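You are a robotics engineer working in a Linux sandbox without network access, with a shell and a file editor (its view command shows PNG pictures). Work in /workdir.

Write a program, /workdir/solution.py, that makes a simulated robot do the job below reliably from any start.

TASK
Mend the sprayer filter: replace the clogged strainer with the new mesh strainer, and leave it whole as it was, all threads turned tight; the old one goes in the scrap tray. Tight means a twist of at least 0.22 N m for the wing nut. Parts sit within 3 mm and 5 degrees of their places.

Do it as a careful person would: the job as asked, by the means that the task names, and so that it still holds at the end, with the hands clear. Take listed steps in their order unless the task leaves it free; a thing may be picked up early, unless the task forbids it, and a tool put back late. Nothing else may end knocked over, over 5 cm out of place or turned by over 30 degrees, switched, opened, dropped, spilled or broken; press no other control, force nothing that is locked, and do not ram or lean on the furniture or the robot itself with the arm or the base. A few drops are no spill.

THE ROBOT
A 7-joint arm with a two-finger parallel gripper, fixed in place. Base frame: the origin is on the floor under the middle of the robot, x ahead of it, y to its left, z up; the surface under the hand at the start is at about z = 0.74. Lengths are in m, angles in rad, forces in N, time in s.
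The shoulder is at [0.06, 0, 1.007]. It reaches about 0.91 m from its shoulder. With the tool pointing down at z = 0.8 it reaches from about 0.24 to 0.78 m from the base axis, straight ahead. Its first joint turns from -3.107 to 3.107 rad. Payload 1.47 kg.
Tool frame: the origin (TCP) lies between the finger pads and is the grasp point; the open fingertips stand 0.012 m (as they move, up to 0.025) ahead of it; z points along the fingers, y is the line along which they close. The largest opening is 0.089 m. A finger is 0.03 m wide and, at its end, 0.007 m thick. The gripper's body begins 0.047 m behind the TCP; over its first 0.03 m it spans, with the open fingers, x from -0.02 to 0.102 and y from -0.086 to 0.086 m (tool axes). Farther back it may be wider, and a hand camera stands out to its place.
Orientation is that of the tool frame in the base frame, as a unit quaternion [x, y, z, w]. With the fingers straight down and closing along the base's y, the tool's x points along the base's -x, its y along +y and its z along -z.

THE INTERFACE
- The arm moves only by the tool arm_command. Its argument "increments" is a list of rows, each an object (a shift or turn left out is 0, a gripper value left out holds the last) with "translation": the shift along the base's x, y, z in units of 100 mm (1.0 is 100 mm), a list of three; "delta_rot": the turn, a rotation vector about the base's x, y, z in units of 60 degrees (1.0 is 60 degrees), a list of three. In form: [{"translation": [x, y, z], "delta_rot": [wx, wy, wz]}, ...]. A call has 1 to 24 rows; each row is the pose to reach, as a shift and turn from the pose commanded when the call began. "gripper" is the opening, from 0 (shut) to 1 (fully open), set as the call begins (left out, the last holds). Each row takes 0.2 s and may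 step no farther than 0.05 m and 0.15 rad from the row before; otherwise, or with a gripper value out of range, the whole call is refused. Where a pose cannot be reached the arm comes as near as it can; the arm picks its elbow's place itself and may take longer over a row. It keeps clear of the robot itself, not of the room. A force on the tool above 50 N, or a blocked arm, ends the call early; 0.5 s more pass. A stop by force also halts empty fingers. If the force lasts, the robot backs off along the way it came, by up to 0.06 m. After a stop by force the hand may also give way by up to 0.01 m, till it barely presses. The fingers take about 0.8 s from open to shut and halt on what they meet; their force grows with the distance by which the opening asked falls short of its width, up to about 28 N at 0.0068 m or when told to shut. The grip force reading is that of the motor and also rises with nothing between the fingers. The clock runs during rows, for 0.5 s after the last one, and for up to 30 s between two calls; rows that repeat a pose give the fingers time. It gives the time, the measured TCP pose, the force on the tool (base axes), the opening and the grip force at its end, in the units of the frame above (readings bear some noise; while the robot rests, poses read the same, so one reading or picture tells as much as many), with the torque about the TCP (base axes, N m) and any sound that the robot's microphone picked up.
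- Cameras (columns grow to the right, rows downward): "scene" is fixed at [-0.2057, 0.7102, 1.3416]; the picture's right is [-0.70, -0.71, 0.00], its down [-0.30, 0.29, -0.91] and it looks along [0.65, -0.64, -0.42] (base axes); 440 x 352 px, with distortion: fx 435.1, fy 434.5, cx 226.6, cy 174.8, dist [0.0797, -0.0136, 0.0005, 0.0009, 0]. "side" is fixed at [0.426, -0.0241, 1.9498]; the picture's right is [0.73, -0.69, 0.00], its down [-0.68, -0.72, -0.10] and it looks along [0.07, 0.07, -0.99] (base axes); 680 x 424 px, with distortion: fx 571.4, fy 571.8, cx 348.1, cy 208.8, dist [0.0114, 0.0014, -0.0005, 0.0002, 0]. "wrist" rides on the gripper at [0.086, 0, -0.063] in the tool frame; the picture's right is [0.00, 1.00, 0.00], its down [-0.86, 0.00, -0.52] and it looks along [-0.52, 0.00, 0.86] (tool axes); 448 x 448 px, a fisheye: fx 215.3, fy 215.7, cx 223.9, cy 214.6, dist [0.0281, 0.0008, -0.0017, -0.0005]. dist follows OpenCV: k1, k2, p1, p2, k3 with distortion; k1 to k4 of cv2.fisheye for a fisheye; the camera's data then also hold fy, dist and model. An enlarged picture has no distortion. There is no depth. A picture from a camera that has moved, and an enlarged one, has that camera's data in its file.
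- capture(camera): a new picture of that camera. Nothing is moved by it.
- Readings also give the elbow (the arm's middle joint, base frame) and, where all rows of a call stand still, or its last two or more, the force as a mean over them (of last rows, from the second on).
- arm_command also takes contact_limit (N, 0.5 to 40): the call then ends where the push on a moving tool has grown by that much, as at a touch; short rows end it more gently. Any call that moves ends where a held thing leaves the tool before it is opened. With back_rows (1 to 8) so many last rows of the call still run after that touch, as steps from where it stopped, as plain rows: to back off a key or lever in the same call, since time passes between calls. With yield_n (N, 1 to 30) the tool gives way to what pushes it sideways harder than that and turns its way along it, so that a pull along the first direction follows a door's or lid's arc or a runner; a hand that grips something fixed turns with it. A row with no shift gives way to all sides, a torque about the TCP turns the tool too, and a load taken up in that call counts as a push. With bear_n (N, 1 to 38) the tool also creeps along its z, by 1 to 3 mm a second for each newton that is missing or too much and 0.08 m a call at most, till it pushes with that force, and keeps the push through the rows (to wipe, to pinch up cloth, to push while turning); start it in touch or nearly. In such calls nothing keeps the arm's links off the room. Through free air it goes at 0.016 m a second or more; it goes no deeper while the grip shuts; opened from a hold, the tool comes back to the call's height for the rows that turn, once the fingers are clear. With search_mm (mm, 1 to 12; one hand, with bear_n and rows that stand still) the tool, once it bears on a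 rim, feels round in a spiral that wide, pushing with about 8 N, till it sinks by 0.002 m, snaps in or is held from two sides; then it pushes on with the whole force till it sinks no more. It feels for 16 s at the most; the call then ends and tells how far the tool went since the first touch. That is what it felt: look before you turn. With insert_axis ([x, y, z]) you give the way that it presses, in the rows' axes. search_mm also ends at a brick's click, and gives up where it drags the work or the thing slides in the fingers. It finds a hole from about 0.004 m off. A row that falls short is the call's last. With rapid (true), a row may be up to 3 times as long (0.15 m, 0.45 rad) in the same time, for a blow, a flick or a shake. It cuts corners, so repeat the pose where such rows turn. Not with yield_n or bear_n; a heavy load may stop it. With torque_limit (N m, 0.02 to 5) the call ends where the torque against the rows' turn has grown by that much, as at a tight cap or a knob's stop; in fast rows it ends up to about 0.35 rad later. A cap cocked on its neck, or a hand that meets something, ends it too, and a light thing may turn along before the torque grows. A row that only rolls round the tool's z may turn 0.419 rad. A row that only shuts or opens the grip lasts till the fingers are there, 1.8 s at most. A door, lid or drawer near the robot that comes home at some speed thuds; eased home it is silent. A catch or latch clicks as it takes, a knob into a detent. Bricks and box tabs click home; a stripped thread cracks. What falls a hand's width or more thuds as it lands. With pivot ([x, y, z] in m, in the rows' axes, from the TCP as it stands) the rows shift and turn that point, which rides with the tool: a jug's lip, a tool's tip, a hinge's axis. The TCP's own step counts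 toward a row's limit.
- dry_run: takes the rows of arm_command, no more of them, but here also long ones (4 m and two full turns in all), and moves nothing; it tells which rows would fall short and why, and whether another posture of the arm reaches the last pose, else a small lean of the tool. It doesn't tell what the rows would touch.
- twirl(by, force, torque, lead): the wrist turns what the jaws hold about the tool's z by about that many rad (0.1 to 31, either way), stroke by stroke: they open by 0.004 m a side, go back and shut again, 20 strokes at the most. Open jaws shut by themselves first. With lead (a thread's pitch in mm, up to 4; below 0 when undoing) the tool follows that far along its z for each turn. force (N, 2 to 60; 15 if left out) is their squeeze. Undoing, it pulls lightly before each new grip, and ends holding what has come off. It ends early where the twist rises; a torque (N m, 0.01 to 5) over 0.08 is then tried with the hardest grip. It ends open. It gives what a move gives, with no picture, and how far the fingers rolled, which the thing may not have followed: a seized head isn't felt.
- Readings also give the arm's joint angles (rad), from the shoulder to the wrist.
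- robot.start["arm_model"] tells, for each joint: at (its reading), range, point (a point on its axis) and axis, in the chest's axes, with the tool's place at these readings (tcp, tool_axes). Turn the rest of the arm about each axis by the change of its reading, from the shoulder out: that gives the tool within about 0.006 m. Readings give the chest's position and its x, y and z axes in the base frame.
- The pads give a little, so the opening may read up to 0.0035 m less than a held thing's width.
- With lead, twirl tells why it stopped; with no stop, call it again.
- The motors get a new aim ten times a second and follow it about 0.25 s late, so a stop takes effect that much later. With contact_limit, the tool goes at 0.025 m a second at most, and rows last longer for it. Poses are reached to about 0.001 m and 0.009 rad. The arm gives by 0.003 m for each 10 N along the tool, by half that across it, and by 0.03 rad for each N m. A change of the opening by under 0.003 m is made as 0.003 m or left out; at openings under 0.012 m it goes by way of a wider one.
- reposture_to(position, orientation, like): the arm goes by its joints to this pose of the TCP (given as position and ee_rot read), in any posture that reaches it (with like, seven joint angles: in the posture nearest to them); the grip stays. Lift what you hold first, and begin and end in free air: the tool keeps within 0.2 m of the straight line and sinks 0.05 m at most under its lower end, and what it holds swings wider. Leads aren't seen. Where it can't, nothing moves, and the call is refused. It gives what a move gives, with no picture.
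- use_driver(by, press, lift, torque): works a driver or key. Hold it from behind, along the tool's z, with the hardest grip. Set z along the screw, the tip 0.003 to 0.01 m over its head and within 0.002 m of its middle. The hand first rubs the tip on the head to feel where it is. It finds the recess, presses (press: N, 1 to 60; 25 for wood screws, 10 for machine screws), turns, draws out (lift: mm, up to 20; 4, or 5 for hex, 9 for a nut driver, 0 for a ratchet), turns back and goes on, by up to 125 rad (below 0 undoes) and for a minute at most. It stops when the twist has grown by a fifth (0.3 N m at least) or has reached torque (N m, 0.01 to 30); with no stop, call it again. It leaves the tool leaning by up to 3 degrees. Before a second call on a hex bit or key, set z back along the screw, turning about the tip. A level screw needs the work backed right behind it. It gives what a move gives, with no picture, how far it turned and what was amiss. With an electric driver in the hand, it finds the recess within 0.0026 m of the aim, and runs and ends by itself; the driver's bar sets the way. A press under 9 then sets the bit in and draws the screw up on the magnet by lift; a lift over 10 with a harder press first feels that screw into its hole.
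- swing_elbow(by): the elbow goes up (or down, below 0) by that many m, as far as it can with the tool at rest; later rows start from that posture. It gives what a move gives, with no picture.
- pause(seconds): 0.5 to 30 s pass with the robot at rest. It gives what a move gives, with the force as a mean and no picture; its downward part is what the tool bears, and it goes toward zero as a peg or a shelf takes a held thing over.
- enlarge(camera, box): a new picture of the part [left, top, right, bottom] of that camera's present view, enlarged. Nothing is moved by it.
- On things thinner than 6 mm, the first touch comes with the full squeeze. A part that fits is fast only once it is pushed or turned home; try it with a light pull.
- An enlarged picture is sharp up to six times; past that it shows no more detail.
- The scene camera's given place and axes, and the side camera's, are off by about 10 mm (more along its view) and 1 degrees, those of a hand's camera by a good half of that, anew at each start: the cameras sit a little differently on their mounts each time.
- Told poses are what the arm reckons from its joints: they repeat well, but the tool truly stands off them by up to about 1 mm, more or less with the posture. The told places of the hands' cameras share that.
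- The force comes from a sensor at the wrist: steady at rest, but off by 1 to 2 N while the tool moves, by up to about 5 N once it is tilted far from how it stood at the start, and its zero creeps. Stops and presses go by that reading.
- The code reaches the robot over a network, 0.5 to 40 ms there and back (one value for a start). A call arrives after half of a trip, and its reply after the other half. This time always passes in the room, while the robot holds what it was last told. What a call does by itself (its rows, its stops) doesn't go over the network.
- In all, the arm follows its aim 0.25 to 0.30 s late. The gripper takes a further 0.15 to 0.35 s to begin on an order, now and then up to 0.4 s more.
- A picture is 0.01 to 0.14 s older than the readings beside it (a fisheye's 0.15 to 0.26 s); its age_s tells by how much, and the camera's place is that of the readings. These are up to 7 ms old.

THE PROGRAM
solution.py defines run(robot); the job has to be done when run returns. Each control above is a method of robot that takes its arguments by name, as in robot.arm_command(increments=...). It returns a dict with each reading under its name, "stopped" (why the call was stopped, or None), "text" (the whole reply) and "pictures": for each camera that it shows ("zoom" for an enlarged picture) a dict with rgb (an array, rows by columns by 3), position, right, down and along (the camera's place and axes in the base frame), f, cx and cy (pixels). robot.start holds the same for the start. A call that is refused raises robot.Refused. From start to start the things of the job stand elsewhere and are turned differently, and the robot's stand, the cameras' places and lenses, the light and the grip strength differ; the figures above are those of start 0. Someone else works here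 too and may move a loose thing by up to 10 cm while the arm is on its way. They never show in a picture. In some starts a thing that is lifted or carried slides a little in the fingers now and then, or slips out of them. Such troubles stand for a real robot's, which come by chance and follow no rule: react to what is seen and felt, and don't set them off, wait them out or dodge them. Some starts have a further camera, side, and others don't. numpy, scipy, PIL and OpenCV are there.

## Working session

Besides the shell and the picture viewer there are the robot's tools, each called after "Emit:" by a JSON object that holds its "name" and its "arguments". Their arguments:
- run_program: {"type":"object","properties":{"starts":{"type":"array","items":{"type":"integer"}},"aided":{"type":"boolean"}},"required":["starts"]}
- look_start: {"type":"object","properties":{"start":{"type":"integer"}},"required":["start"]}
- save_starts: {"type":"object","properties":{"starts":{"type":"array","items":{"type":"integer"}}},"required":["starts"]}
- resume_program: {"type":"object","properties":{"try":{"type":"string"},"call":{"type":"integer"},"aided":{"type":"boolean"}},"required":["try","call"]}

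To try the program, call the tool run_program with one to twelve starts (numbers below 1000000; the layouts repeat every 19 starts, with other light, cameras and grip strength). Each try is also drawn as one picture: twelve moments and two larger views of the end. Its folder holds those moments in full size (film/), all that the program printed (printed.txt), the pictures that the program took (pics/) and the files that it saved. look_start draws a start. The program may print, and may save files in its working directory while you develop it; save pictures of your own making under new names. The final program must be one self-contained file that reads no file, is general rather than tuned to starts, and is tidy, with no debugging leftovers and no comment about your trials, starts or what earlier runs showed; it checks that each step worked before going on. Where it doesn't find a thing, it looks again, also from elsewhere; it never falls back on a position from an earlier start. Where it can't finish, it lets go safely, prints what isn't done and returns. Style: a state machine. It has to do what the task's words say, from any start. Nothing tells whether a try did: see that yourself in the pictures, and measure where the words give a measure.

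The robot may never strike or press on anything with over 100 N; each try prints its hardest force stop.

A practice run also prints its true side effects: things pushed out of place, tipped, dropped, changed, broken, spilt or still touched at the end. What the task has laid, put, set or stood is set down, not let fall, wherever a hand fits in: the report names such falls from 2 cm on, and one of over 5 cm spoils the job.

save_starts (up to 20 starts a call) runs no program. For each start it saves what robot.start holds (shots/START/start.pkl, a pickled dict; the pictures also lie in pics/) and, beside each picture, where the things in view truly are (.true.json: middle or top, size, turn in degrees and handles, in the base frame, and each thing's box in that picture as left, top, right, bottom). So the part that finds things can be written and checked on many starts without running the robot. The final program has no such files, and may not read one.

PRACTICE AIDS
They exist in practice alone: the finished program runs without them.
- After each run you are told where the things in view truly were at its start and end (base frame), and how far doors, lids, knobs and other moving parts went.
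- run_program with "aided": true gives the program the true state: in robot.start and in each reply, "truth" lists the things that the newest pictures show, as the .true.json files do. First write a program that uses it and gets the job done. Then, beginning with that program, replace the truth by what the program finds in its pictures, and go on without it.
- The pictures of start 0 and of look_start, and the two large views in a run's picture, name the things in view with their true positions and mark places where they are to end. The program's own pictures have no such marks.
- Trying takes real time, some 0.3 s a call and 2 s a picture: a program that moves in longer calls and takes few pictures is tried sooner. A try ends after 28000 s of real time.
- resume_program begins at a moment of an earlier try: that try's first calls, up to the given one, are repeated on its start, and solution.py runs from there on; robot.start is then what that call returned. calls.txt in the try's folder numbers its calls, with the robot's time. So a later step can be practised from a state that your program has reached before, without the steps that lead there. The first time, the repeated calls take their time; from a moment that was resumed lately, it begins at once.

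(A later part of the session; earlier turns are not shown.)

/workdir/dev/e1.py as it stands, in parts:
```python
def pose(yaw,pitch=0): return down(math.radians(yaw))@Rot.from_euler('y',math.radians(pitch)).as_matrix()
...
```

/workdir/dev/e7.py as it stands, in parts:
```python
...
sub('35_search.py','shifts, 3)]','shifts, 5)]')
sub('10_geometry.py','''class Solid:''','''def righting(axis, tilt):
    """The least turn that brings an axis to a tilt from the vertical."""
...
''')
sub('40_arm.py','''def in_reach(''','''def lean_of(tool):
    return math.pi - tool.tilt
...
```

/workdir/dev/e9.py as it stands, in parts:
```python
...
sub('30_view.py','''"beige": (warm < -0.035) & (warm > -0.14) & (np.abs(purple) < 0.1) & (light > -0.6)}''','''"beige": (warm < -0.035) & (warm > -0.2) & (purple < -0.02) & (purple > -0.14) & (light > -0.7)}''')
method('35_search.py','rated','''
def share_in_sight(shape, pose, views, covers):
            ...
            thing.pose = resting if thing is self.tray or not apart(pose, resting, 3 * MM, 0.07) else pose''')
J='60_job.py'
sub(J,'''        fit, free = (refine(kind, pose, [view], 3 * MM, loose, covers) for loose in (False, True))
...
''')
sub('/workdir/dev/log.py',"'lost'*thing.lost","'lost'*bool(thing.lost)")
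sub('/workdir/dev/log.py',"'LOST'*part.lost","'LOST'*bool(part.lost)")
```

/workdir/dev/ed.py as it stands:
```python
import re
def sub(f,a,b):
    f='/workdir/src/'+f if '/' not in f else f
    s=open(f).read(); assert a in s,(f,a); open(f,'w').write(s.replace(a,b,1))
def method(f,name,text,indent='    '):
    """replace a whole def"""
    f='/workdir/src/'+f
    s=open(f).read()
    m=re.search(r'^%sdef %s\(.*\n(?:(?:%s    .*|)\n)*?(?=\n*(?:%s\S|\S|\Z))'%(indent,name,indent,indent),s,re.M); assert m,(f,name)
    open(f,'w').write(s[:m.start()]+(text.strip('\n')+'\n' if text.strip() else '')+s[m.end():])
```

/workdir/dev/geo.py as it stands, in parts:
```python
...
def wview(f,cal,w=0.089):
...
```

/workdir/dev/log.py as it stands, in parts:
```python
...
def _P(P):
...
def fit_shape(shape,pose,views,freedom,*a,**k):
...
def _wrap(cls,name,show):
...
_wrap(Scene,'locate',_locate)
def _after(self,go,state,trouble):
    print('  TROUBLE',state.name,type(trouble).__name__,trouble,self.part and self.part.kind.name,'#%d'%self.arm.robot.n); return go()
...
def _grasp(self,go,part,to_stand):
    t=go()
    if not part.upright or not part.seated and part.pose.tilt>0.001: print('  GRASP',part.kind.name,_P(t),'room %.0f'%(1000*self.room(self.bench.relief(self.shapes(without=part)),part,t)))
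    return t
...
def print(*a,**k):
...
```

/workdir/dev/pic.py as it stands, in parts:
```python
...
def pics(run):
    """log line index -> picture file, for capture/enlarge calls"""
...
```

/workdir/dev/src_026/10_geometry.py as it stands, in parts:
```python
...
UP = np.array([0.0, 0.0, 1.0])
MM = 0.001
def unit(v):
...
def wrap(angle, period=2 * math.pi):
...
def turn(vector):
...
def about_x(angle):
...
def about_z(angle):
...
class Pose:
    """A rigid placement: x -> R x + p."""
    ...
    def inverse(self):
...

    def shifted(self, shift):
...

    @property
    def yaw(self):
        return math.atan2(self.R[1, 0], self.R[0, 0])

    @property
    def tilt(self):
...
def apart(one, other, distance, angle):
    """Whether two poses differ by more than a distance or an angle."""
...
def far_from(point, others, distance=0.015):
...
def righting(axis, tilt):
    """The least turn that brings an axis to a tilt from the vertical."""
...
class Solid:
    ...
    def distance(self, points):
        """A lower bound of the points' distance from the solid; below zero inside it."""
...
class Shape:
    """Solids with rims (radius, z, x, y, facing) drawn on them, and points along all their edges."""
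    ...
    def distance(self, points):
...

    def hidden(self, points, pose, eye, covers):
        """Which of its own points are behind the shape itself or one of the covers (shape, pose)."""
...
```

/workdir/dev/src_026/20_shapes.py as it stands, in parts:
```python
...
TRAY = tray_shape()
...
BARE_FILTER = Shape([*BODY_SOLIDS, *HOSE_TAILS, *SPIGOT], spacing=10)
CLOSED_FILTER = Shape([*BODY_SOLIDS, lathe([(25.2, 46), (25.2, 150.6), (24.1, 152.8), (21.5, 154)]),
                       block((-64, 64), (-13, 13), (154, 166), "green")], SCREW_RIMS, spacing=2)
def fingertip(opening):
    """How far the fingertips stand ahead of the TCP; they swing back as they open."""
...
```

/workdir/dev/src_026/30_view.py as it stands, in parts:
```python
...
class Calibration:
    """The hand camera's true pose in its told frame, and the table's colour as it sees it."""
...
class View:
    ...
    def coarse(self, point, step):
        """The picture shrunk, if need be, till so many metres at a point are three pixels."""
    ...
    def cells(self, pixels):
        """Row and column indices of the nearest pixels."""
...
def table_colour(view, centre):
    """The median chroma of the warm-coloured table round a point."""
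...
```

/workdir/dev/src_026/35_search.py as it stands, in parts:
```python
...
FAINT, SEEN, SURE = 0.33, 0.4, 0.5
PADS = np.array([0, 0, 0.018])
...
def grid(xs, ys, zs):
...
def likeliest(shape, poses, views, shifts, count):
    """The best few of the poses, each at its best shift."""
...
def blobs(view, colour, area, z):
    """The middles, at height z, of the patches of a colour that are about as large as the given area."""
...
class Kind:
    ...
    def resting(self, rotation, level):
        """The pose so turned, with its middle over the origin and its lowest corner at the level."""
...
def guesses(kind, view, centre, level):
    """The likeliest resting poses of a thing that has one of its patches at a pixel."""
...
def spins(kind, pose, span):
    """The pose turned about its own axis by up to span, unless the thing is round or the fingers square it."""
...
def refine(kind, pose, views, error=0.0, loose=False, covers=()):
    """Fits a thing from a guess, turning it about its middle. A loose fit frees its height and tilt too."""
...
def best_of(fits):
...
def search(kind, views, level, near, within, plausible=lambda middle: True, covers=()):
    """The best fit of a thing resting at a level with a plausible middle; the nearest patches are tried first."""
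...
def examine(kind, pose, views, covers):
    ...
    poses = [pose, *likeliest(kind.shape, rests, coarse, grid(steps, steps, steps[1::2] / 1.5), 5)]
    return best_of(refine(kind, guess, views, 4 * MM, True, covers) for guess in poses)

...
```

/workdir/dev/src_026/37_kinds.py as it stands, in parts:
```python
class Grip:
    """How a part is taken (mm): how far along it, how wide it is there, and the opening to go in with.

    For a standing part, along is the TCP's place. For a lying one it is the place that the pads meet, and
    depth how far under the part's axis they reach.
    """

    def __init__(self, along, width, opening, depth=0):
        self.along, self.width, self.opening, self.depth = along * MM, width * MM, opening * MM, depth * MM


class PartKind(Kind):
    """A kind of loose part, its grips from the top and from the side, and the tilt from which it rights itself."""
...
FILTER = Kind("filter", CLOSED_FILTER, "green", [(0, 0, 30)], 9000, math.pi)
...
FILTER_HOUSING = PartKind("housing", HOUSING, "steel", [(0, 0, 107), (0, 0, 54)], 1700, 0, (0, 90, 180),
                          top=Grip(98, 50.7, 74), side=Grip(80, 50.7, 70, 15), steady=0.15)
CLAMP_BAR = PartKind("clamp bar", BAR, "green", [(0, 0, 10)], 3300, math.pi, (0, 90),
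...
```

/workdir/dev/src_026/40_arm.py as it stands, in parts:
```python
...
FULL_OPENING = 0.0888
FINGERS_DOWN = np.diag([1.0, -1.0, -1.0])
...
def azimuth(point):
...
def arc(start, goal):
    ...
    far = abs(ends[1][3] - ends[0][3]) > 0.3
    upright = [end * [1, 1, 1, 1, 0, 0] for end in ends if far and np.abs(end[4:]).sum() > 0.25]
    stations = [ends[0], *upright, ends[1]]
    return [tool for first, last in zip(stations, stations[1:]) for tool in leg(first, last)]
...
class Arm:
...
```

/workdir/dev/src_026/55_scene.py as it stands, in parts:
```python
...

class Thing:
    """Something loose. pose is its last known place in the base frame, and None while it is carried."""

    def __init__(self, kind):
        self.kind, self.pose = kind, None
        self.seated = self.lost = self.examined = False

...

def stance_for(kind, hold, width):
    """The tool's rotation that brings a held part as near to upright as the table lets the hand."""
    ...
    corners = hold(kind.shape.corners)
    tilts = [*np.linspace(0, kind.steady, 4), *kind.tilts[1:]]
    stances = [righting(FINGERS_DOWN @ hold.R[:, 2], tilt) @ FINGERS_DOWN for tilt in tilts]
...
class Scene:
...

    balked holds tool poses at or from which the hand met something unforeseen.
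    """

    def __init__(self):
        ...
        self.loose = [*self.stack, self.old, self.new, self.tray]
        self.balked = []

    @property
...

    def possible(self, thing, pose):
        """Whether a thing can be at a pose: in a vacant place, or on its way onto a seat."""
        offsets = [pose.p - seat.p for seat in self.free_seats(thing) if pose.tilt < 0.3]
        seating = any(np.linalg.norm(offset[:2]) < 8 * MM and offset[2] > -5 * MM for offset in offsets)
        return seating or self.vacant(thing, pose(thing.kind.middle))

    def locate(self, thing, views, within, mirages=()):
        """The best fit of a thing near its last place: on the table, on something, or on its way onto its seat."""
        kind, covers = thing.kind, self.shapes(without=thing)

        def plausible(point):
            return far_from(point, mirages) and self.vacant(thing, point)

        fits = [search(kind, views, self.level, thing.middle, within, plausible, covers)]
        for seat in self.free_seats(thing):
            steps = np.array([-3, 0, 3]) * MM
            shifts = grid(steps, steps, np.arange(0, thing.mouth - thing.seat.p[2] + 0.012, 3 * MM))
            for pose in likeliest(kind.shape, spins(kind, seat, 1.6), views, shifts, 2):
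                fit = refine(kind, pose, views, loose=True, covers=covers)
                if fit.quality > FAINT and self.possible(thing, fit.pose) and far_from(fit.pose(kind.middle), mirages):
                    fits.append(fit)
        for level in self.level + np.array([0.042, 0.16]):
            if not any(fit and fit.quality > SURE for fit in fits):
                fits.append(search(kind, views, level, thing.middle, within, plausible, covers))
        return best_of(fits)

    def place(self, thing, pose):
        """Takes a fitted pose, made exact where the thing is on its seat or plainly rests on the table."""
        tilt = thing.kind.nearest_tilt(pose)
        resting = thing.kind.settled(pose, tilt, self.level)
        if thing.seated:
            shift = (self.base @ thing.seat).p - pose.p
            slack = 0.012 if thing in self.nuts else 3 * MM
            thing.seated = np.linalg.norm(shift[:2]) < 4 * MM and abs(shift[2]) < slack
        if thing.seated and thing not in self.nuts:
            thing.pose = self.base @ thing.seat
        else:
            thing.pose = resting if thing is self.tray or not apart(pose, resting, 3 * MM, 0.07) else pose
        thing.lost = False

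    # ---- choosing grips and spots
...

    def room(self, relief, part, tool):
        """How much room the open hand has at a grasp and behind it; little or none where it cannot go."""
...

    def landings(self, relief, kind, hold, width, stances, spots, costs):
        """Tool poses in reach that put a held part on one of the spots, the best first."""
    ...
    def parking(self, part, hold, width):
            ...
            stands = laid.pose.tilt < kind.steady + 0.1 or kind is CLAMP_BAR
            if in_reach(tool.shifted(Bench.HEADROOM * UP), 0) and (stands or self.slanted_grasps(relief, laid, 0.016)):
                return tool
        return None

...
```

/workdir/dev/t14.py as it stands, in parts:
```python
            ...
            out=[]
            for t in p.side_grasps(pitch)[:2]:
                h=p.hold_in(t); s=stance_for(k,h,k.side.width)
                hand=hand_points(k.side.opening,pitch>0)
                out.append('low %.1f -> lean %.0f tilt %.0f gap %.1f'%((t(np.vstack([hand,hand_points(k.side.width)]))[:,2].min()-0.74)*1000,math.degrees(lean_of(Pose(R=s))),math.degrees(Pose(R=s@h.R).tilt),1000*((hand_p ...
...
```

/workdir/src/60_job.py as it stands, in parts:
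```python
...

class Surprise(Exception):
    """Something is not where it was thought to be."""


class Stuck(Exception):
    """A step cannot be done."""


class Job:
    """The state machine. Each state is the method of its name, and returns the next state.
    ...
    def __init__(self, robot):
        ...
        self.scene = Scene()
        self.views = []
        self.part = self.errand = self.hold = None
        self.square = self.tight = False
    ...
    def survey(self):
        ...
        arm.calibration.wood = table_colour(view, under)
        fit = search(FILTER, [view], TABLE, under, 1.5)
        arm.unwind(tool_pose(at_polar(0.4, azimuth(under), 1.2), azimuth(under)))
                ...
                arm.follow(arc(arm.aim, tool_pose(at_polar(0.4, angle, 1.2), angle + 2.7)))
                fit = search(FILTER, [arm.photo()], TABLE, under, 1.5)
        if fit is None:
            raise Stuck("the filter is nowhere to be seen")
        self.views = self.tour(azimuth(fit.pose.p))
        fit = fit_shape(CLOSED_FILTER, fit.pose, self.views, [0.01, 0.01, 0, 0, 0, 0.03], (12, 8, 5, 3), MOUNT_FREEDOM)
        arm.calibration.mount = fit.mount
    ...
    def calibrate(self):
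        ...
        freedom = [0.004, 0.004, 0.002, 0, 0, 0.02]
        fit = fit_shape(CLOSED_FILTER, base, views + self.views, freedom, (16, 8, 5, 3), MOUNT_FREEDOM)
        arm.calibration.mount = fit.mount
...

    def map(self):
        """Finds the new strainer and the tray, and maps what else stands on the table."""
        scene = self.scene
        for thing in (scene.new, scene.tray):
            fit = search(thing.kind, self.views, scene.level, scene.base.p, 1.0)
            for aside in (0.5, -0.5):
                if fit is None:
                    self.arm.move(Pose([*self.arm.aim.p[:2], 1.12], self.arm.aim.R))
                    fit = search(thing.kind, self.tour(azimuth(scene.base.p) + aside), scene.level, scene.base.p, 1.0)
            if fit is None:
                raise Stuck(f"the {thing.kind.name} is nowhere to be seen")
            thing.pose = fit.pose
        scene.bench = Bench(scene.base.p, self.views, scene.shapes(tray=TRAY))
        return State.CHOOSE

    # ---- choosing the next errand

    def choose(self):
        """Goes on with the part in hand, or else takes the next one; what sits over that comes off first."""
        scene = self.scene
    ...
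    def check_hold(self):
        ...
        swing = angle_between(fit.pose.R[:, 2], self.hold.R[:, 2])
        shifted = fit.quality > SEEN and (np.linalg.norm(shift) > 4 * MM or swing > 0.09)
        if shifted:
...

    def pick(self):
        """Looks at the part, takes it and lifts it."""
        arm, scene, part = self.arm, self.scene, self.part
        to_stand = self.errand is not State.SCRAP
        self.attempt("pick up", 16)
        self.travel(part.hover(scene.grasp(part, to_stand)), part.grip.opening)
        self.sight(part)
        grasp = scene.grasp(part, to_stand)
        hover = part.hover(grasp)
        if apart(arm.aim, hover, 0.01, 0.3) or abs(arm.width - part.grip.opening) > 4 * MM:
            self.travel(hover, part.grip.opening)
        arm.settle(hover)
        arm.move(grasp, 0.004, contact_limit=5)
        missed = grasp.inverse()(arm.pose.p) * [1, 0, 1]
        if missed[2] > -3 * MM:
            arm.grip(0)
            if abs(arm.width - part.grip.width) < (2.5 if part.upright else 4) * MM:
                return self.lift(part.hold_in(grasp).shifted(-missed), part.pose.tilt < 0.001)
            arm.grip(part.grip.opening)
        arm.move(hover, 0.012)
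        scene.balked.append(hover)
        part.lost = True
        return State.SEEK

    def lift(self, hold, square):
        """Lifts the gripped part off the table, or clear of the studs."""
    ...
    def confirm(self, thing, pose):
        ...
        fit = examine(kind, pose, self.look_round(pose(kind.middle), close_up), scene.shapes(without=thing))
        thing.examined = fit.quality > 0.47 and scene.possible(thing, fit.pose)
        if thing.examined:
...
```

View /workdir/dev/a.png

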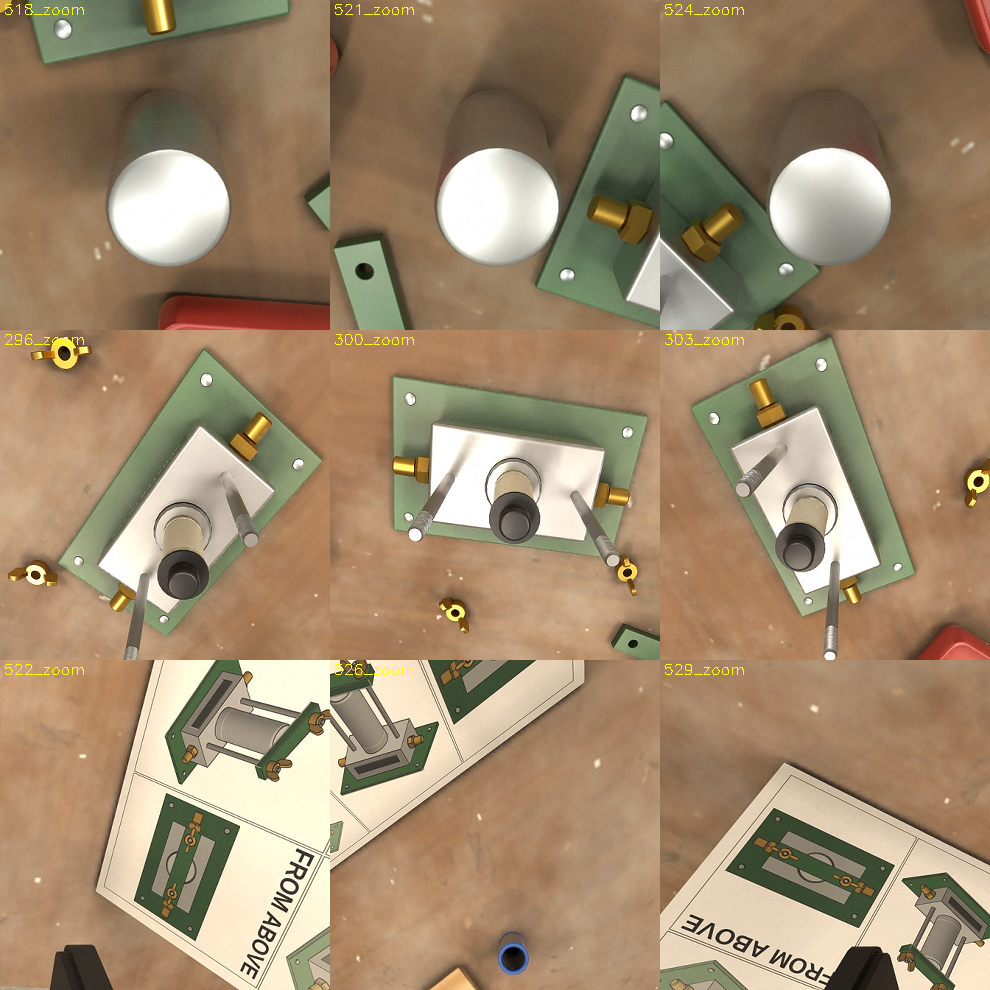

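```bash
cd /workdir && cat > dev/runview.py <<'EOF'
exec(open('/workdir/dev/geo.py').read())
import re
sys.path.insert(0,'/workdir/dev')
from pic import pics
def calib(run):
    L=[x for x in open(f'/workdir/runs/{run}/log.txt') if 'FILTER' in x][-1]
    n=[float(v) for v in re.findall(r'-?\d+\.\d*',L)]
    cal=Calibration(); cal.mount=Pose(np.array(n[6:9])/1000,turn(np.radians(n[9:12])))
    v=wview(sorted(glob.glob(f'/workdir/runs/{run}/pics/*wrist.png'))[0],cal)
    cal.wood=table_colour(v,np.array([*v.tool.p[:2],0.74]))
    return cal,Pose(np.array(n[:3])/1000,about_z(math.radians(n[3])))
def events(run,pat,count):
    P=pics(run)
    for i,(x,f) in enumerate(P):
        if re.search(pat,x):
            fs=[]
            for y,f in P[:i+1][::-1]:
                if f not in fs: fs.append(f)
                if len(fs)==count: break
            w=[float(m.group(1)) for y,_ in P[:i] for m in [re.search(r' w(\d+\.\d)',y)] if m][-1]
            yield x,fs[::-1],round(w/1000,3)
def posed(x,kind):
    n=[float(v) for v in re.findall(r'-?\d+\.\d*',x)]
    p=np.array(n[:3])/1000
    if 'mid' in x:
        z=unit(np.array(n[5:8])/1000-p)
        R=righting(z,0).T
        return Pose(p,R)
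    return Pose(p,about_z(math.radians(n[3]))@about_x(math.radians(n[4])))
EOF
cat > /tmp/t.py <<'EOF'
exec(open('/workdir/dev/runview.py').read())
K=FILTER_HOUSING
for run,pat,c in (('027_start18','EXAMINE housing',3),('027_start12','EXAMINE housing .(335|875|425)',3),('026_start101','EXAMINE housing|SIGHT housing loose',None),('026_start15','SIGHT housing',1),('026_start17','SIGHT housing',1)):
    cal,base=calib(run)
    for x,fs,w in events(run,pat,3):
        if 'SIGHT' in x: fs=fs[-1:]
        vs=[wview(f,cal,w) for f in fs]; p=posed(x,K); out=[]
        for step in (0.1,1.5,2.2,3,4):
            cv=[v.coarse(p(K.middle),step*MM) for v in vs]
            f=refine(K,p,cv,3*MM,True,[(BARE_FILTER,base)] if 'seated' not in x else [])
            out.append('%.2f/%.1f'%(f.quality,1000*np.linalg.norm((f.pose(K.middle)-p(K.middle))[:2])))
        print(run[4:],x[2:62],*out)
EOF
python3 /tmp/t.py
```

```text
start18 EXAMINE housing (527.8 167.8 738.2 y-0.0 t0.1) mid [527.9 16 0.37/1.7 0.42/1.8 0.50/1.8 0.55/1.8 0.60/1.8
start18 EXAMINE housing (888.8 652.5 767.0 y-89.5 t90.2) mid [834.8  0.23/5.6 0.23/5.6 0.23/5.6 0.24/5.9 0.28/6.3
start18 EXAMINE housing (715.5 -170.4 790.8 y175.3 t85.9) mid [ 720. 0.38/1.0 0.38/1.0 0.40/1.0 0.45/1.2 0.50/3.9
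start18 EXAMINE housing (527.8 168.1 739.2 y0.0 t0.3) mid [528.1 168 0.36/1.6 0.41/1.6 0.49/1.6 0.54/1.6 0.60/1.3
start18 EXAMINE housing (524.0 39.5 847.9 y0.0 t2.8) mid [525.9  37. 0.25/2.7 0.28/2.6 0.33/0.9 0.39/2.7 0.46/2.6
start18 EXAMINE housing (678.2 -432.9 767.8 y164.6 t93.3) mid [ 692. 0.39/0.6 0.39/0.6 0.42/0.7 0.50/4.0 0.52/3.9
start18 EXAMINE housing (527.9 167.9 738.2 y-0.0 t0.1) mid [528.  16 0.37/1.2 0.41/1.8 0.49/1.9 0.55/2.0 0.60/2.2
start18 EXAMINE housing (525.3 38.0 847.0 y0.0 t2.5) mid [522.9  38. 0.25/3.0 0.29/3.1 0.35/3.1 0.39/3.2 0.47/1.1
start18 EXAMINE housing (511.0 119.5 769.7 y0.2 t88.7) mid [511.2  6 0.42/0.8 0.41/1.3 0.49/1.1 0.50/1.0 0.50/0.8
start12 EXAMINE housing (335.4 455.0 806.1 y45.1 t87.1) mid [373.6 4 0.46/0.5 0.46/0.5 0.47/0.3 0.45/2.0 0.49/2.7
start12 EXAMINE housing (425.3 366.2 807.6 y-134.8 t90.3) mid [387.  0.46/2.9 0.46/2.9 0.46/3.2 0.52/3.6 0.56/3.6
start12 EXAMINE housing (875.2 199.4 758.5 y-134.6 t92.3) mid [837.4 0.57/4.0 0.57/4.0 0.58/3.9 0.62/4.0 0.67/4.0
start101 EXAMINE housing (595.0 448.8 766.4 y-154.5 t90.2) mid [571.8 0.47/1.8 0.47/1.8 0.46/2.5 0.46/3.0 0.62/2.1
start101 SIGHT housing loose (595.3 449.0 765.2 y-154.3 t90.0) d(tool 0.28/0.7 0.28/0.7 0.23/2.9 0.25/2.9 0.36/2.9
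start101 SIGHT housing loose (296.4 357.4 765.2 y-149.9 t90.0) d(tool 0.25/3.8 0.26/3.9 0.31/5.1 0.29/5.3 0.30/5.7
start101 EXAMINE housing (293.8 356.0 765.5 y-149.8 t89.9) mid [266.6 0.43/1.6 0.43/1.6 0.48/1.5 0.52/1.4 0.58/1.6
start101 SIGHT housing loose (293.4 356.6 765.2 y-149.7 t90.0) d(tool 0.17/3.0 0.21/2.9 0.32/3.1 0.24/2.7 0.33/2.8
start101 SIGHT housing loose (270.0 420.9 740.0 y32.1 t0.0) d(tool) [ 0.60/0.5 0.67/0.6 0.74/0.7 0.77/0.7 0.78/0.8
start15 SIGHT housing seated (520.0 119.7 786.4 y-90.0 t0.0) d(tool) 0.62/1.1 0.71/0.8 0.80/0.9 0.83/0.7 0.85/0.6
start15 SIGHT housing loose (526.4 288.3 740.4 y-149.9 t0.0) d(tool) 0.55/2.1 0.61/1.9 0.68/1.9 0.73/1.8 0.76/1.8
start17 SIGHT housing seated (469.9 19.4 786.1 y-90.1 t0.0) d(tool)  0.66/1.4 0.73/1.3 0.78/1.2 0.82/1.3 0.84/1.8
start17 SIGHT housing loose (657.4 115.1 740.1 y-179.8 t0.0) d(tool) 0.58/2.9 0.61/2.9 0.69/3.0 0.74/3.2 0.76/3.4
```

```bash
cd /workdir && cat > /tmp/p5.py <<'EOF'
import sys,re; sys.path.insert(0,'/workdir/dev')
from ed import *
# ---- kinds
s=open('/workdir/src/37_kinds.py').read()
a=s.index('class Grip'); b=s.index('class PartKind')
s=s[:a]+'''class Grip:
    """How a part is taken (mm): how far along it, and how wide it is there.

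    For a standing part, along is the TCP's place. For a lying one it is the place that the pads meet, and
    depth how far under the part's axis they reach.
    """

    def __init__(self, along, width, depth=0):
        self.along, self.width, self.depth = along * MM, width * MM, depth * MM


'''+s[b:]
s=re.sub(r'Grip\(([\d.]+), ([\d.]+), [\d.]+(, -?\d+)?\)',lambda m:'Grip(%s, %s%s)'%(m[1],m[2],m[3] or ''),s)
open('/workdir/src/37_kinds.py','w').write(s)
# ---- search
method('35_search.py','search','''
def search(kind, views, level, remoteness, credible=lambda fit: True, covers=()):
    """The first sure fit of a thing resting at a level, or else the best faint one.

    Patches of its colour are tried in the order of their remoteness, and not at all if that is over 1.
    """
    height = level + kind.patches[:, 2].mean()
    patches = [(remoteness(point), view, centre)
               for view in views for point, centre in blobs(view, kind.colour, kind.area, height)]
    best = None
    for _, view, centre in sorted((patch for patch in patches if patch[0] < 1), key=lambda patch: patch[0])[:20]:
        fits = [refine(kind, pose, views, covers=covers) for pose in guesses(kind, view, centre, level)]
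        best = best_of([best, *(fit for fit in fits if fit.quality > FAINT and credible(fit))])
        if best and best.quality > SURE:
            break
    return best


def around(centre, radius):
    """A remoteness that grows to 1 at a radius from a centre."""
    return lambda point: np.linalg.norm((point - centre)[:2]) / radius
''','')
sub('35_search.py','''    return best_of(refine(kind, guess, views, 4 * MM, True, covers) for guess in poses)''',
'''    views = [view.coarse(middle, kind.size / 45) for view in views]
    return best_of(refine(kind, guess, views, 4 * MM, True, covers) for guess in poses)''')
sub('10_geometry.py','''    def hidden(self, points''','''    def sinks_into(self, pose, other, place):
        """How deep its edges at a pose reach into another shape at a place."""
        return -other.distance((place.inverse() @ pose)(self.points)).min()

    def hidden(self, points''')
# ---- arm
sub('40_arm.py','''    upright = [end * [1, 1, 1, 1, 0, 0] for end in ends if far and np.abs(end[4:]).sum() > 0.25]
''','''    upright = [np.array([min(end[0], 0.65), *end[1:4], 0, 0]) for end in ends if far and np.abs(end[4:]).sum() > 0.25]
''')
# ---- scene
S='/workdir/src/55_scene.py'
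s=open(S).read()
a=s.index('    @property\n    def grip(self)'); b=s.index('def stance_for')
s=s[:a]+'''    def hover(self, tool):
        """The pose behind a tool pose at which the fingertips just clear the part."""
        return tool @ Pose(UP * (tool.inverse()(self.corners)[:, 2].min() - 0.045))

    def astride(self, point, depth, heading, pitch):
        """The tool pose with the pads on both sides of a point, reaching so deep under it if they can."""
        tip, heights = fingertip(self.kind.side.width), self.corners[:, 2]
        tool = tool_pose(point, heading, pitch) @ Pose([0.007 * pitch, 0, 0.009 - tip])
        lowest = max(point[2] - depth, heights.max() - 0.043, heights.min() + 2 * MM)
        return tool.shifted(UP * (lowest - tool([[-0.015, 0, tip], [0.015, 0, tip]])[:, 2].min()))

    def top_grasps(self):
        period = math.pi if self.seated else self.kind.period or math.pi / 8
        return [Grasp(self, self.pose @ Pose(UP * self.kind.top.along, about_z(angle) @ FINGERS_DOWN), self.kind.top)
                for angle in np.arange(0, 2 * math.pi - 1e-6, period)]

    def side_grasps(self, pitch):
        """Grasps across a part that lies or is on its head. A pitched tool points toward its foot."""
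        kind, grip = self.kind, self.kind.side
        stations = np.linspace(0.2, 0.8, 5) * kind.height if kind.height > 0.05 and not pitch else [grip.along]
        grasps = []
        for pose in [self.pose, *[self.pose @ kind.reversal] * kind.reversible]:
            heading = pose.yaw if kind is CLAMP_BAR else math.atan2(-pose.R[1, 2], -pose.R[0, 2])
            headings = HEADINGS if pose.tilt > 2.8 else [heading] if pitch else [heading, heading + math.pi]
            grasps += [Grasp(self, self.astride(point, grip.depth, heading, pitch), grip)
                       for point in pose(np.outer(stations, UP)) for heading in headings]
        return grasps

    def rough_grasps(self):
        """Grasps from all sides, also leaning and off the part's middle."""
        grasps = []
        for heading in self.side_grasps(0)[0].tool.yaw + np.arange(24) * math.pi / 12:
            ahead = about_z(heading)[:, 0]
            points = self.middle + np.outer([0, -0.25, 0.25], ahead * np.ptp(self.corners @ ahead))
            grasps += [Grasp(self, self.astride(point, 0.013, heading, pitch))
                       for point in points for pitch in (0, -0.45, 0.45, SLANT)]
        return [grasp for grasp in grasps if grasp.span < FULL_OPENING - 8 * MM]


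class Grasp:
    """A way to take a part. One without a grip is rough: it only serves to get it out of a tight or far place."""

    def __init__(self, part, tool, grip=None):
        self.part, self.tool, self.grip = part, tool, grip
        self.hover = part.hover(tool)
        self.span = 2 * np.abs(tool.inverse()(part.corners)[:, 1]).max()
        self.opening = min(self.span + 0.014, FULL_OPENING)
        self.off_middle = np.linalg.norm((tool(PADS) - part.middle)[:2])
        self.square = grip is part.kind.top and part.pose.tilt < 0.001

    def took(self, width):
        """Whether fingers that shut to this width have the part between them."""
        if self.grip is None:
            return 0.3 * self.span < width < self.span + 4 * MM
        return abs(width - self.grip.width) < (2.5 if self.square else 4) * MM

    def hold(self):
        """The part's pose in the tool frame once the fingers have shut on it."""
        kind, hold = self.part.kind, self.tool.inverse() @ self.part.pose
        if kind.reversible and hold.R[2, 2] > 0:
            hold = hold @ kind.reversal
        return hold.shifted(hold(kind.middle) * [0, -1, 0])


'''+s[b:]
s=s.replace("tilts = [*np.linspace(0, kind.steady, 4), *kind.tilts[1:]]","tilts = [*np.linspace(0, kind.steady, 4), *np.add.outer(kind.tilts[1:], [0, 0.15, 0.3]).flat]")
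a=s.index('    def room(self'); b=s.index('    def landings')
s=s[:a]+'''    def room(self, relief, grasp):
        """How much room the open hand has at a grasp and behind it; less where it has met something before."""
        points = hand_points(grasp.opening, lean_of(grasp.tool) > 0.3)
        room = self.bench.clearance(relief, np.vstack([grasp.tool(points), grasp.hover(points)]))
        return min(room, 0.024) - 0.02 * sum(not apart(grasp.hover, other, 5 * MM, 0.2) for other in self.balked)

    def roomy(self, relief, grasps, room):
        """The grasps that are in reach and have at least so much room."""
        return [grasp for grasp in grasps if grasp.in_reach and self.room(relief, grasp) >= room]

    def grasp(self, part, to_stand):
        """The best grasp of a part; a lying one is taken aslant if it is to stand and can be."""
        relief = self.bench.relief([] if part.seated else self.shapes(without=part))

        def merit(grasp):
            askew = part.upright and abs(wrap(grasp.tool.yaw - part.pose.yaw, math.pi)) > 0.1
            room = self.room(relief, grasp)
            if grasp.grip is None:
                return min(room, 0.008) - 0.3 * grasp.off_middle - 0.004 * lean_of(grasp.tool) - 0.1 * grasp.span
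            return room - 0.002 * abs(swing_of(grasp.tool)) - 0.008 * askew - 0.15 * grasp.off_middle

        if part.upright:
            grasps = self.roomy(relief, part.top_grasps(), -1 if part.seated else 0)
        else:
            grasps = self.roomy(relief, part.slanted_grasps() if to_stand else [], 0.005)
            grasps = grasps or self.roomy(relief, part.side_grasps(0), 0)
        grasps = grasps or self.roomy(relief, part.rough_grasps(), -0.03)
        if not grasps:
            raise Stuck(f"the hand cannot get at the {part.kind.name}")
        return max(grasps, key=merit)

'''+s[b:]
s=s.replace('''    def rough_grasps(self):''','''    def slanted_grasps(self):
        """The grasps from which a lying part can be turned toward upright."""
        return [] if self.kind is CLAMP_BAR else self.side_grasps(SLANT)

    def rough_grasps(self):''')
s=s.replace('''    def took(self, width):''','''    @property
    def in_reach(self):
        return in_reach(self.tool) and in_reach(self.hover.shifted(0.06 * UP * (lean_of(self.tool) > 0.3)), 0)

    def took(self, width):''')
s=s.replace('''            if in_reach(tool.shifted(Bench.HEADROOM * UP), 0) and (stands or self.slanted_grasps(relief, laid, 0.016)):
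                return tool
''','''            handy = stands or self.roomy(relief, laid.slanted_grasps(), 0.016)
            if handy and in_reach(tool.shifted(Bench.HEADROOM * UP), 0):
                return tool
''')
a=s.index('    def possible(self'); b=s.index('    def place(self')
s=s[:a]+'''    def possible(self, thing, pose):
        """Whether a thing can be at a pose: on its way onto a seat, or else clear of all the others."""
        offsets = [pose.p - seat.p for seat in self.free_seats(thing) if pose.tilt < 0.3]
        if thing is self.tray or any(np.linalg.norm(off[:2]) < 8 * MM and off[2] > -5 * MM for off in offsets):
            return True
        own = thing.kind.shape, pose
        depths = [max(Shape.sinks_into(*own, *other), Shape.sinks_into(*other, *own)) for other in self.shapes(thing)]
        return self.vacant(thing, pose(thing.kind.middle)) and max(depths) < 7 * MM

    def mirage(self, thing, fit):
        """Whether a fit shows nearly as well in the survey's pictures, though the thing was elsewhere then."""
        if not far_from(fit.pose(thing.kind.middle), [thing.home], 0.03):
            return False
        return refine(thing.kind, fit.pose, self.survey).quality > 0.7 * fit.quality

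    def locate(self, thing, views, within, refuted=()):
        """The best fit of a thing near its last place: on the table, on something, or on its way onto its seat."""
        kind, covers = thing.kind, self.shapes(without=thing)
        tops = self.bench.relief(covers)[3]

        def credible(fit):
            return (fit.quality > FAINT and far_from(fit.pose(kind.middle), refuted)
                    and self.possible(thing, fit.pose) and not self.mirage(thing, fit))

        def remoteness(level, point):
            cell, share = self.bench.cells(point), around(thing.middle, within)(point)
            borne = max(tops[cell], self.level) > level - 0.025
            usable = borne and far_from(point, refuted) and self.vacant(thing, point)
            return share - self.bench.bare[cell] * (share < 1) if usable else 1

        fits = []
        for seat in self.free_seats(thing):
            steps = np.array([-3, 0, 3]) * MM
            shifts = grid(steps, steps, np.arange(0, thing.mouth - thing.seat.p[2] + 0.012, 3 * MM))
            poses = likeliest(kind.shape, spins(kind, seat, 1.6), views, shifts, 2)
            fits += filter(credible, (refine(kind, pose, views, loose=True, covers=covers) for pose in poses))
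        for level in self.level + np.array([0, 0.042, 0.16]):
            fits.append(search(kind, views, level, functools.partial(remoteness, level), credible, covers))
            if any(fit and fit.quality > SURE for fit in fits):
                break
        return best_of(fits)

'''+s[b:]
s=s.replace('''    """Something loose. pose is its last known place in the base frame, and None while it is carried."""

    def __init__(self, kind):
        self.kind, self.pose = kind, None
''','''    """Something loose. pose is its last known place, None while it is carried; home is its middle at the start."""

    def __init__(self, kind):
        self.kind, self.pose, self.home = kind, None, None
''')
s=s.replace('''    balked holds tool poses at or from which the hand met something unforeseen.
''','''    survey holds pictures of the table as it was at the start, and balked the tool poses at or from which
    the hand met something unforeseen.
''').replace("        self.balked = []\n","        self.survey, self.balked = [], []\n")
s=s.replace('''class Thing:''','''class Surprise(Exception):
    """Something is not where it was thought to be."""


class Stuck(Exception):
    """A step cannot be done."""


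class Thing:''')
open(S,'w').write(s)
# ---- job
J='/workdir/src/60_job.py'
s=open(J).read()
a=s.index('class Surprise'); b=s.index('class Job')
s=s[:a]+s[b:]
s=s.replace("        self.views = []\n","")
s=s.replace("search(FILTER, [view], TABLE, under, 1.5)","search(FILTER, [view], TABLE, around(under, 1.5))").replace("search(FILTER, [arm.photo()], TABLE, under, 1.5)","search(FILTER, [arm.photo()], TABLE, around(under, 1.5))")
s=s.replace('''        self.views = self.tour(azimuth(fit.pose.p))
        fit = fit_shape(CLOSED_FILTER, fit.pose, self.views,''','''        views = self.scene.survey = self.tour(azimuth(fit.pose.p))
        fit = fit_shape(CLOSED_FILTER, fit.pose, views,''')
s=s.replace("        views = []\n        for x, heading in CALIBRATION_VIEWS","        views = list(scene.survey)\n        for x, heading in CALIBRATION_VIEWS").replace("views + self.views","views")
open(J,'w').write(s)
method('60_job.py','map','''
    def map(self):
        """Finds the new strainer and the tray, and maps what else stands on the table."""
        scene = self.scene
        remoteness = around(scene.base.p, 1.0)
        for thing in (scene.new, scene.tray):
            fit = search(thing.kind, scene.survey, scene.level, remoteness)
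            for aside in (0.5, -0.5):
                if fit is None:
                    self.arm.move(Pose([*self.arm.aim.p[:2], 1.12], self.arm.aim.R))
                    fit = search(thing.kind, self.tour(azimuth(scene.base.p) + aside), scene.level, remoteness)
            if fit is None:
                raise Stuck(f"the {thing.kind.name} is nowhere to be seen")
            thing.pose = fit.pose
        for thing in scene.loose:
            thing.home = thing.middle
        scene.bench = Bench(scene.base.p, scene.survey, scene.shapes(tray=TRAY))
        return State.CHOOSE
''')
method('60_job.py','pick','''
    def pick(self):
        """Looks at the part, takes it and lifts it."""
        arm, scene, part = self.arm, self.scene, self.part
        to_stand = self.errand is not State.SCRAP
        self.attempt("pick up", 16)
        grasp = scene.grasp(part, to_stand)
        self.travel(grasp.hover, grasp.opening)
        self.sight(part)
        grasp = scene.grasp(part, to_stand)
        if apart(arm.aim, grasp.hover, 0.01, 0.3) or abs(arm.width - grasp.opening) > 3 * MM:
            self.travel(grasp.hover, grasp.opening)
        arm.settle(grasp.hover)
        arm.move(grasp.tool, 0.004, contact_limit=5)
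        missed = grasp.tool.inverse()(arm.pose.p) * [1, 0, 1]
        if missed[2] > (-3 if grasp.grip else -6) * MM:
            arm.grip(0)
            if grasp.took(arm.width):
                return self.lift(grasp.hold().shifted(-missed), grasp.square)
            arm.grip(grasp.opening)
        arm.move(grasp.hover, 0.012)
        scene.balked.append(grasp.hover)
        part.lost = True
        return State.SEEK
''')
s=open(J).read()
s=s.replace("fit.quality > 0.47 and","fit.quality > SEEN and").replace("mirages","refuted")
open(J,'w').write(s)
sub('/workdir/dev/log.py',"""    if not part.upright or not part.seated and part.pose.tilt>0.001: print('  GRASP',part.kind.name,_P(t),'room %.0f'%(1000*self.room(self.bench.relief(self.shapes(without=part)),part,t)))""",
"""    if not t.square: print('  GRASP',part.kind.name,'ROUGH'*(t.grip is None),_P(t.tool),'span %.0f off %.0f room %.0f'%(t.span*1000,t.off_middle*1000,1000*self.room(self.bench.relief(self.shapes(without=part)),t)))""")
sub('/workdir/dev/log.py',"def _after(","""_rf=_refine
def _mirage(self,go,thing,fit):
    r=go()
    if r or fit.quality>0.5: print('  mirage' ,r,thing.kind.name,fit.pose(thing.kind.middle)*1000,'%.2f %.2f'%(fit.quality,_last[-1].quality))
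    return r
_wrap(Scene,'mirage',_mirage)
def _after(""")
s=open('/workdir/dev/t14.py').read()
s=s.replace("for t in p.side_grasps(pitch)[:2]:\n                h=p.hold_in(t);","for g in p.side_grasps(pitch)[:2]:\n                t=g.tool; h=g.hold();").replace("k.side.opening","g.opening")
open('/workdir/dev/t14.py','w').write(s)
EOF
python3 /tmp/p5.py; grep -n "self.views\|Grip(" src/*.py | cut -c1-170; python3 dev/t14.py; sed -i 's/TROUBLE\\|/TROUBLE\\|ROUGH\\|/' dev/ev.sh
```

```text
src/37_kinds.py:21:STRAINER_HANDLING = {"top": Grip(84, 28), "side": Grip(54, 27, 12), "steady": 0.15, "reversible": True}
src/37_kinds.py:29:                            top=Grip(38, 17.8), side=Grip(9.5, 30, 11), steady=0.4)
src/37_kinds.py:31:                          top=Grip(98, 50.7), side=Grip(80, 50.7, 15), steady=0.15)
src/37_kinds.py:33:                     top=Grip(26.8, 26), side=Grip(6, 12, -4), steady=0.9, reversible=True)
src/37_kinds.py:35:                    top=Grip(27.5, 18.5), side=Grip(20, 39.5, 8), steady=0.55)
mesh strainer 90 0.87 ['low 2.0 -> lean 40 tilt 0 gap 33.5', 'low 2.0 -> lean 40 tilt 0 gap 33.5']
mesh strainer 90 0 ['low 2.0 -> lean 0 tilt 90 gap 2.0', 'low 2.0 -> lean 0 tilt 90 gap 2.0']
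housing 90 0.87 ['low 10.2 -> lean 40 tilt 0 gap 59.6']
housing 90 0 ['low 10.2 -> lean 0 tilt 90 gap 10.2', 'low 10.2 -> lean 0 tilt 90 gap 10.2']
housing 180 0.87 ['low 65.0 -> lean 40 tilt 90 gap 4.8', 'low 65.0 -> lean 40 tilt 90 gap 4.7']
housing 180 0 ['low 71.4 -> lean 0 tilt 180 gap 71.4', 'low 71.4 -> lean 0 tilt 180 gap 71.4']
stopper 51 0.87 ['low 2.0 -> lean 6 tilt 8 gap 1.9']
stopper 51 0 ['low 2.0 -> lean 0 tilt 51 gap 2.0', 'low 2.0 -> lean 0 tilt 51 gap 2.0']
stopper 116 0.87 ['low 3.3 -> lean 7 tilt 60 gap 3.2']
stopper 116 0 ['low 3.3 -> lean 0 tilt 116 gap 3.3', 'low 3.3 -> lean 0 tilt 116 gap 3.3']
stopper 180 0.87 ['low 4.5 -> lean 6 tilt 125 gap 5.4', 'low 4.5 -> lean 6 tilt 125 gap 5.3']
stopper 180 0 ['low 4.5 -> lean 0 tilt 180 gap 4.5', 'low 4.5 -> lean 0 tilt 180 gap 4.5']
wing nut 90 0.87 ['low 2.0 -> lean 30 tilt 11 gap 4.1']
wing nut 90 0 ['low 2.0 -> lean 0 tilt 90 gap 2.0', 'low 2.0 -> lean 58 tilt 32 gap 5.3']
wing nut 117 0.87 ['low 2.0 -> lean 36 tilt 32 gap 3.1']
wing nut 117 0 ['low 2.0 -> lean 10 tilt 107 gap 1.4', 'low 2.0 -> lean 10 tilt 107 gap 1.4']
clamp bar 90 0 ['low 16.9 -> lean 38 tilt 52 gap 9.0', 'low 16.9 -> lean 38 tilt 52 gap 9.0']
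```

```bash
cd /workdir && python3 - <<'EOF'
import sys; sys.path.insert(0,'/workdir/dev')
from ed import *
sub('55_scene.py','''        if not far_from(fit.pose(thing.kind.middle), [thing.home], 0.03):
            return False
        return refine(thing.kind, fit.pose, self.survey).quality > 0.7 * fit.quality
''','''        homes = [other.home for other in self.loose if other.kind is thing.kind]
        strayed = far_from(fit.pose(thing.kind.middle), homes, 0.03)
        return strayed and refine(thing.kind, fit.pose, self.survey).quality > 0.7 * fit.quality
''')
sub('/workdir/dev/log.py',"'%.2f %.2f'%(fit.quality,_last[-1].quality))","'%.2f %.2f'%(fit.quality,_last[-1].quality if _last else -1))")
EOF
cat > /tmp/t.py <<'EOF'
exec(open('/workdir/dev/runview.py').read())
run='027_start12'; cal,base=calib(run)
W=sorted(glob.glob(f'/workdir/runs/{run}/pics/*wrist.png'),key=lambda f:int(f.split('/')[-1].split('_')[0]))
sc=Scene(); sc.survey=[wview(f,cal) for f in W[1:7]]; sc.place_filter(base)
for t in (sc.new,sc.tray): t.pose=search(t.kind,sc.survey,sc.level,around(base.p,1)).pose
for t in sc.loose: t.home=t.middle
sc.bench=Bench(base.p,sc.survey,sc.shapes(tray=TRAY))
for n,p in zip(sc.nuts,([.423,.286,.74],[.268,.351,.74])): n.pose=Pose(p); n.seated=False
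sc.stack[2].pose=Pose([.413,.172,.74],about_z(2.1)); sc.stack[2].seated=False
H=sc.stack[3]; H.lost=True; H.seated=False
for x,fs,w in list(events(run,'LOCATE housing',3))[:1]+list(events(run,'LOCATE housing',6))[4:5]:
    t=time.time(); f=sc.locate(H,[wview(f,cal,w) for f in fs],1.5); print(x[:70], f and (f.pose.p,f.quality), time.time()-t)
S=sc.stack[4]; S.seated=False
for p in ([.246,.514],[.46,.46],[.41,.80],[.33,.80]):
  for yaw in (0,0.8,1.6):
    S.pose=S.kind.resting(about_z(yaw)@about_x(S.kind.tilts[2]),sc.level).shifted([*p,0]); t=time.time()
    try: g=sc.grasp(S,True); print(p,yaw,'rough'*(g.grip is None),'%.0f %.0f'%(math.degrees(g.tool.yaw),math.degrees(lean_of(g.tool))),'off %.0f room %.0f'%(g.off_middle*1000,1000*sc.room(sc.bench.relief(sc.shapes(S)),g)),'%.1fs'%(time.time()-t))
    except Stuck as e: print(p,e)
EOF
python3 /tmp/t.py
```

```text
  LOCATE housing lost (401.2 386.1 739.5 y0.0 t0.0) mid [401.2 386.1 7 (array([0.9851, 0.1112, 0.807 ]), 0.7824493647329863) 3.5845794677734375
  LOCATE housing lost (336.3 455.5 806.9 y44.5 t90.0) mid [374.2 417.  (array([-0.1966,  0.7891,  0.7648]), 0.630409478924332) 5.89421010017395
[0.246, 0.514] 0 rough 180 0 off 8 room 0 0.2s
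[0.246, 0.514] 0.8 rough -179 0 off 7 room 0 0.2s
[0.246, 0.514] 1.6 rough -178 0 off 7 room 0 0.1s
[0.46, 0.46] 0 rough 120 26 off 4 room -2 0.1s
[0.46, 0.46] 0.8 rough -59 26 off 4 room -2 0.1s
[0.46, 0.46] 1.6 rough 122 26 off 3 room -2 0.1s
[0.41, 0.8] the hand cannot get at the stopper
[0.41, 0.8] the hand cannot get at the stopper
[0.41, 0.8] the hand cannot get at the stopper
[0.33, 0.8] the hand cannot get at the stopper
[0.33, 0.8] the hand cannot get at the stopper
[0.33, 0.8] the hand cannot get at the stopper
```

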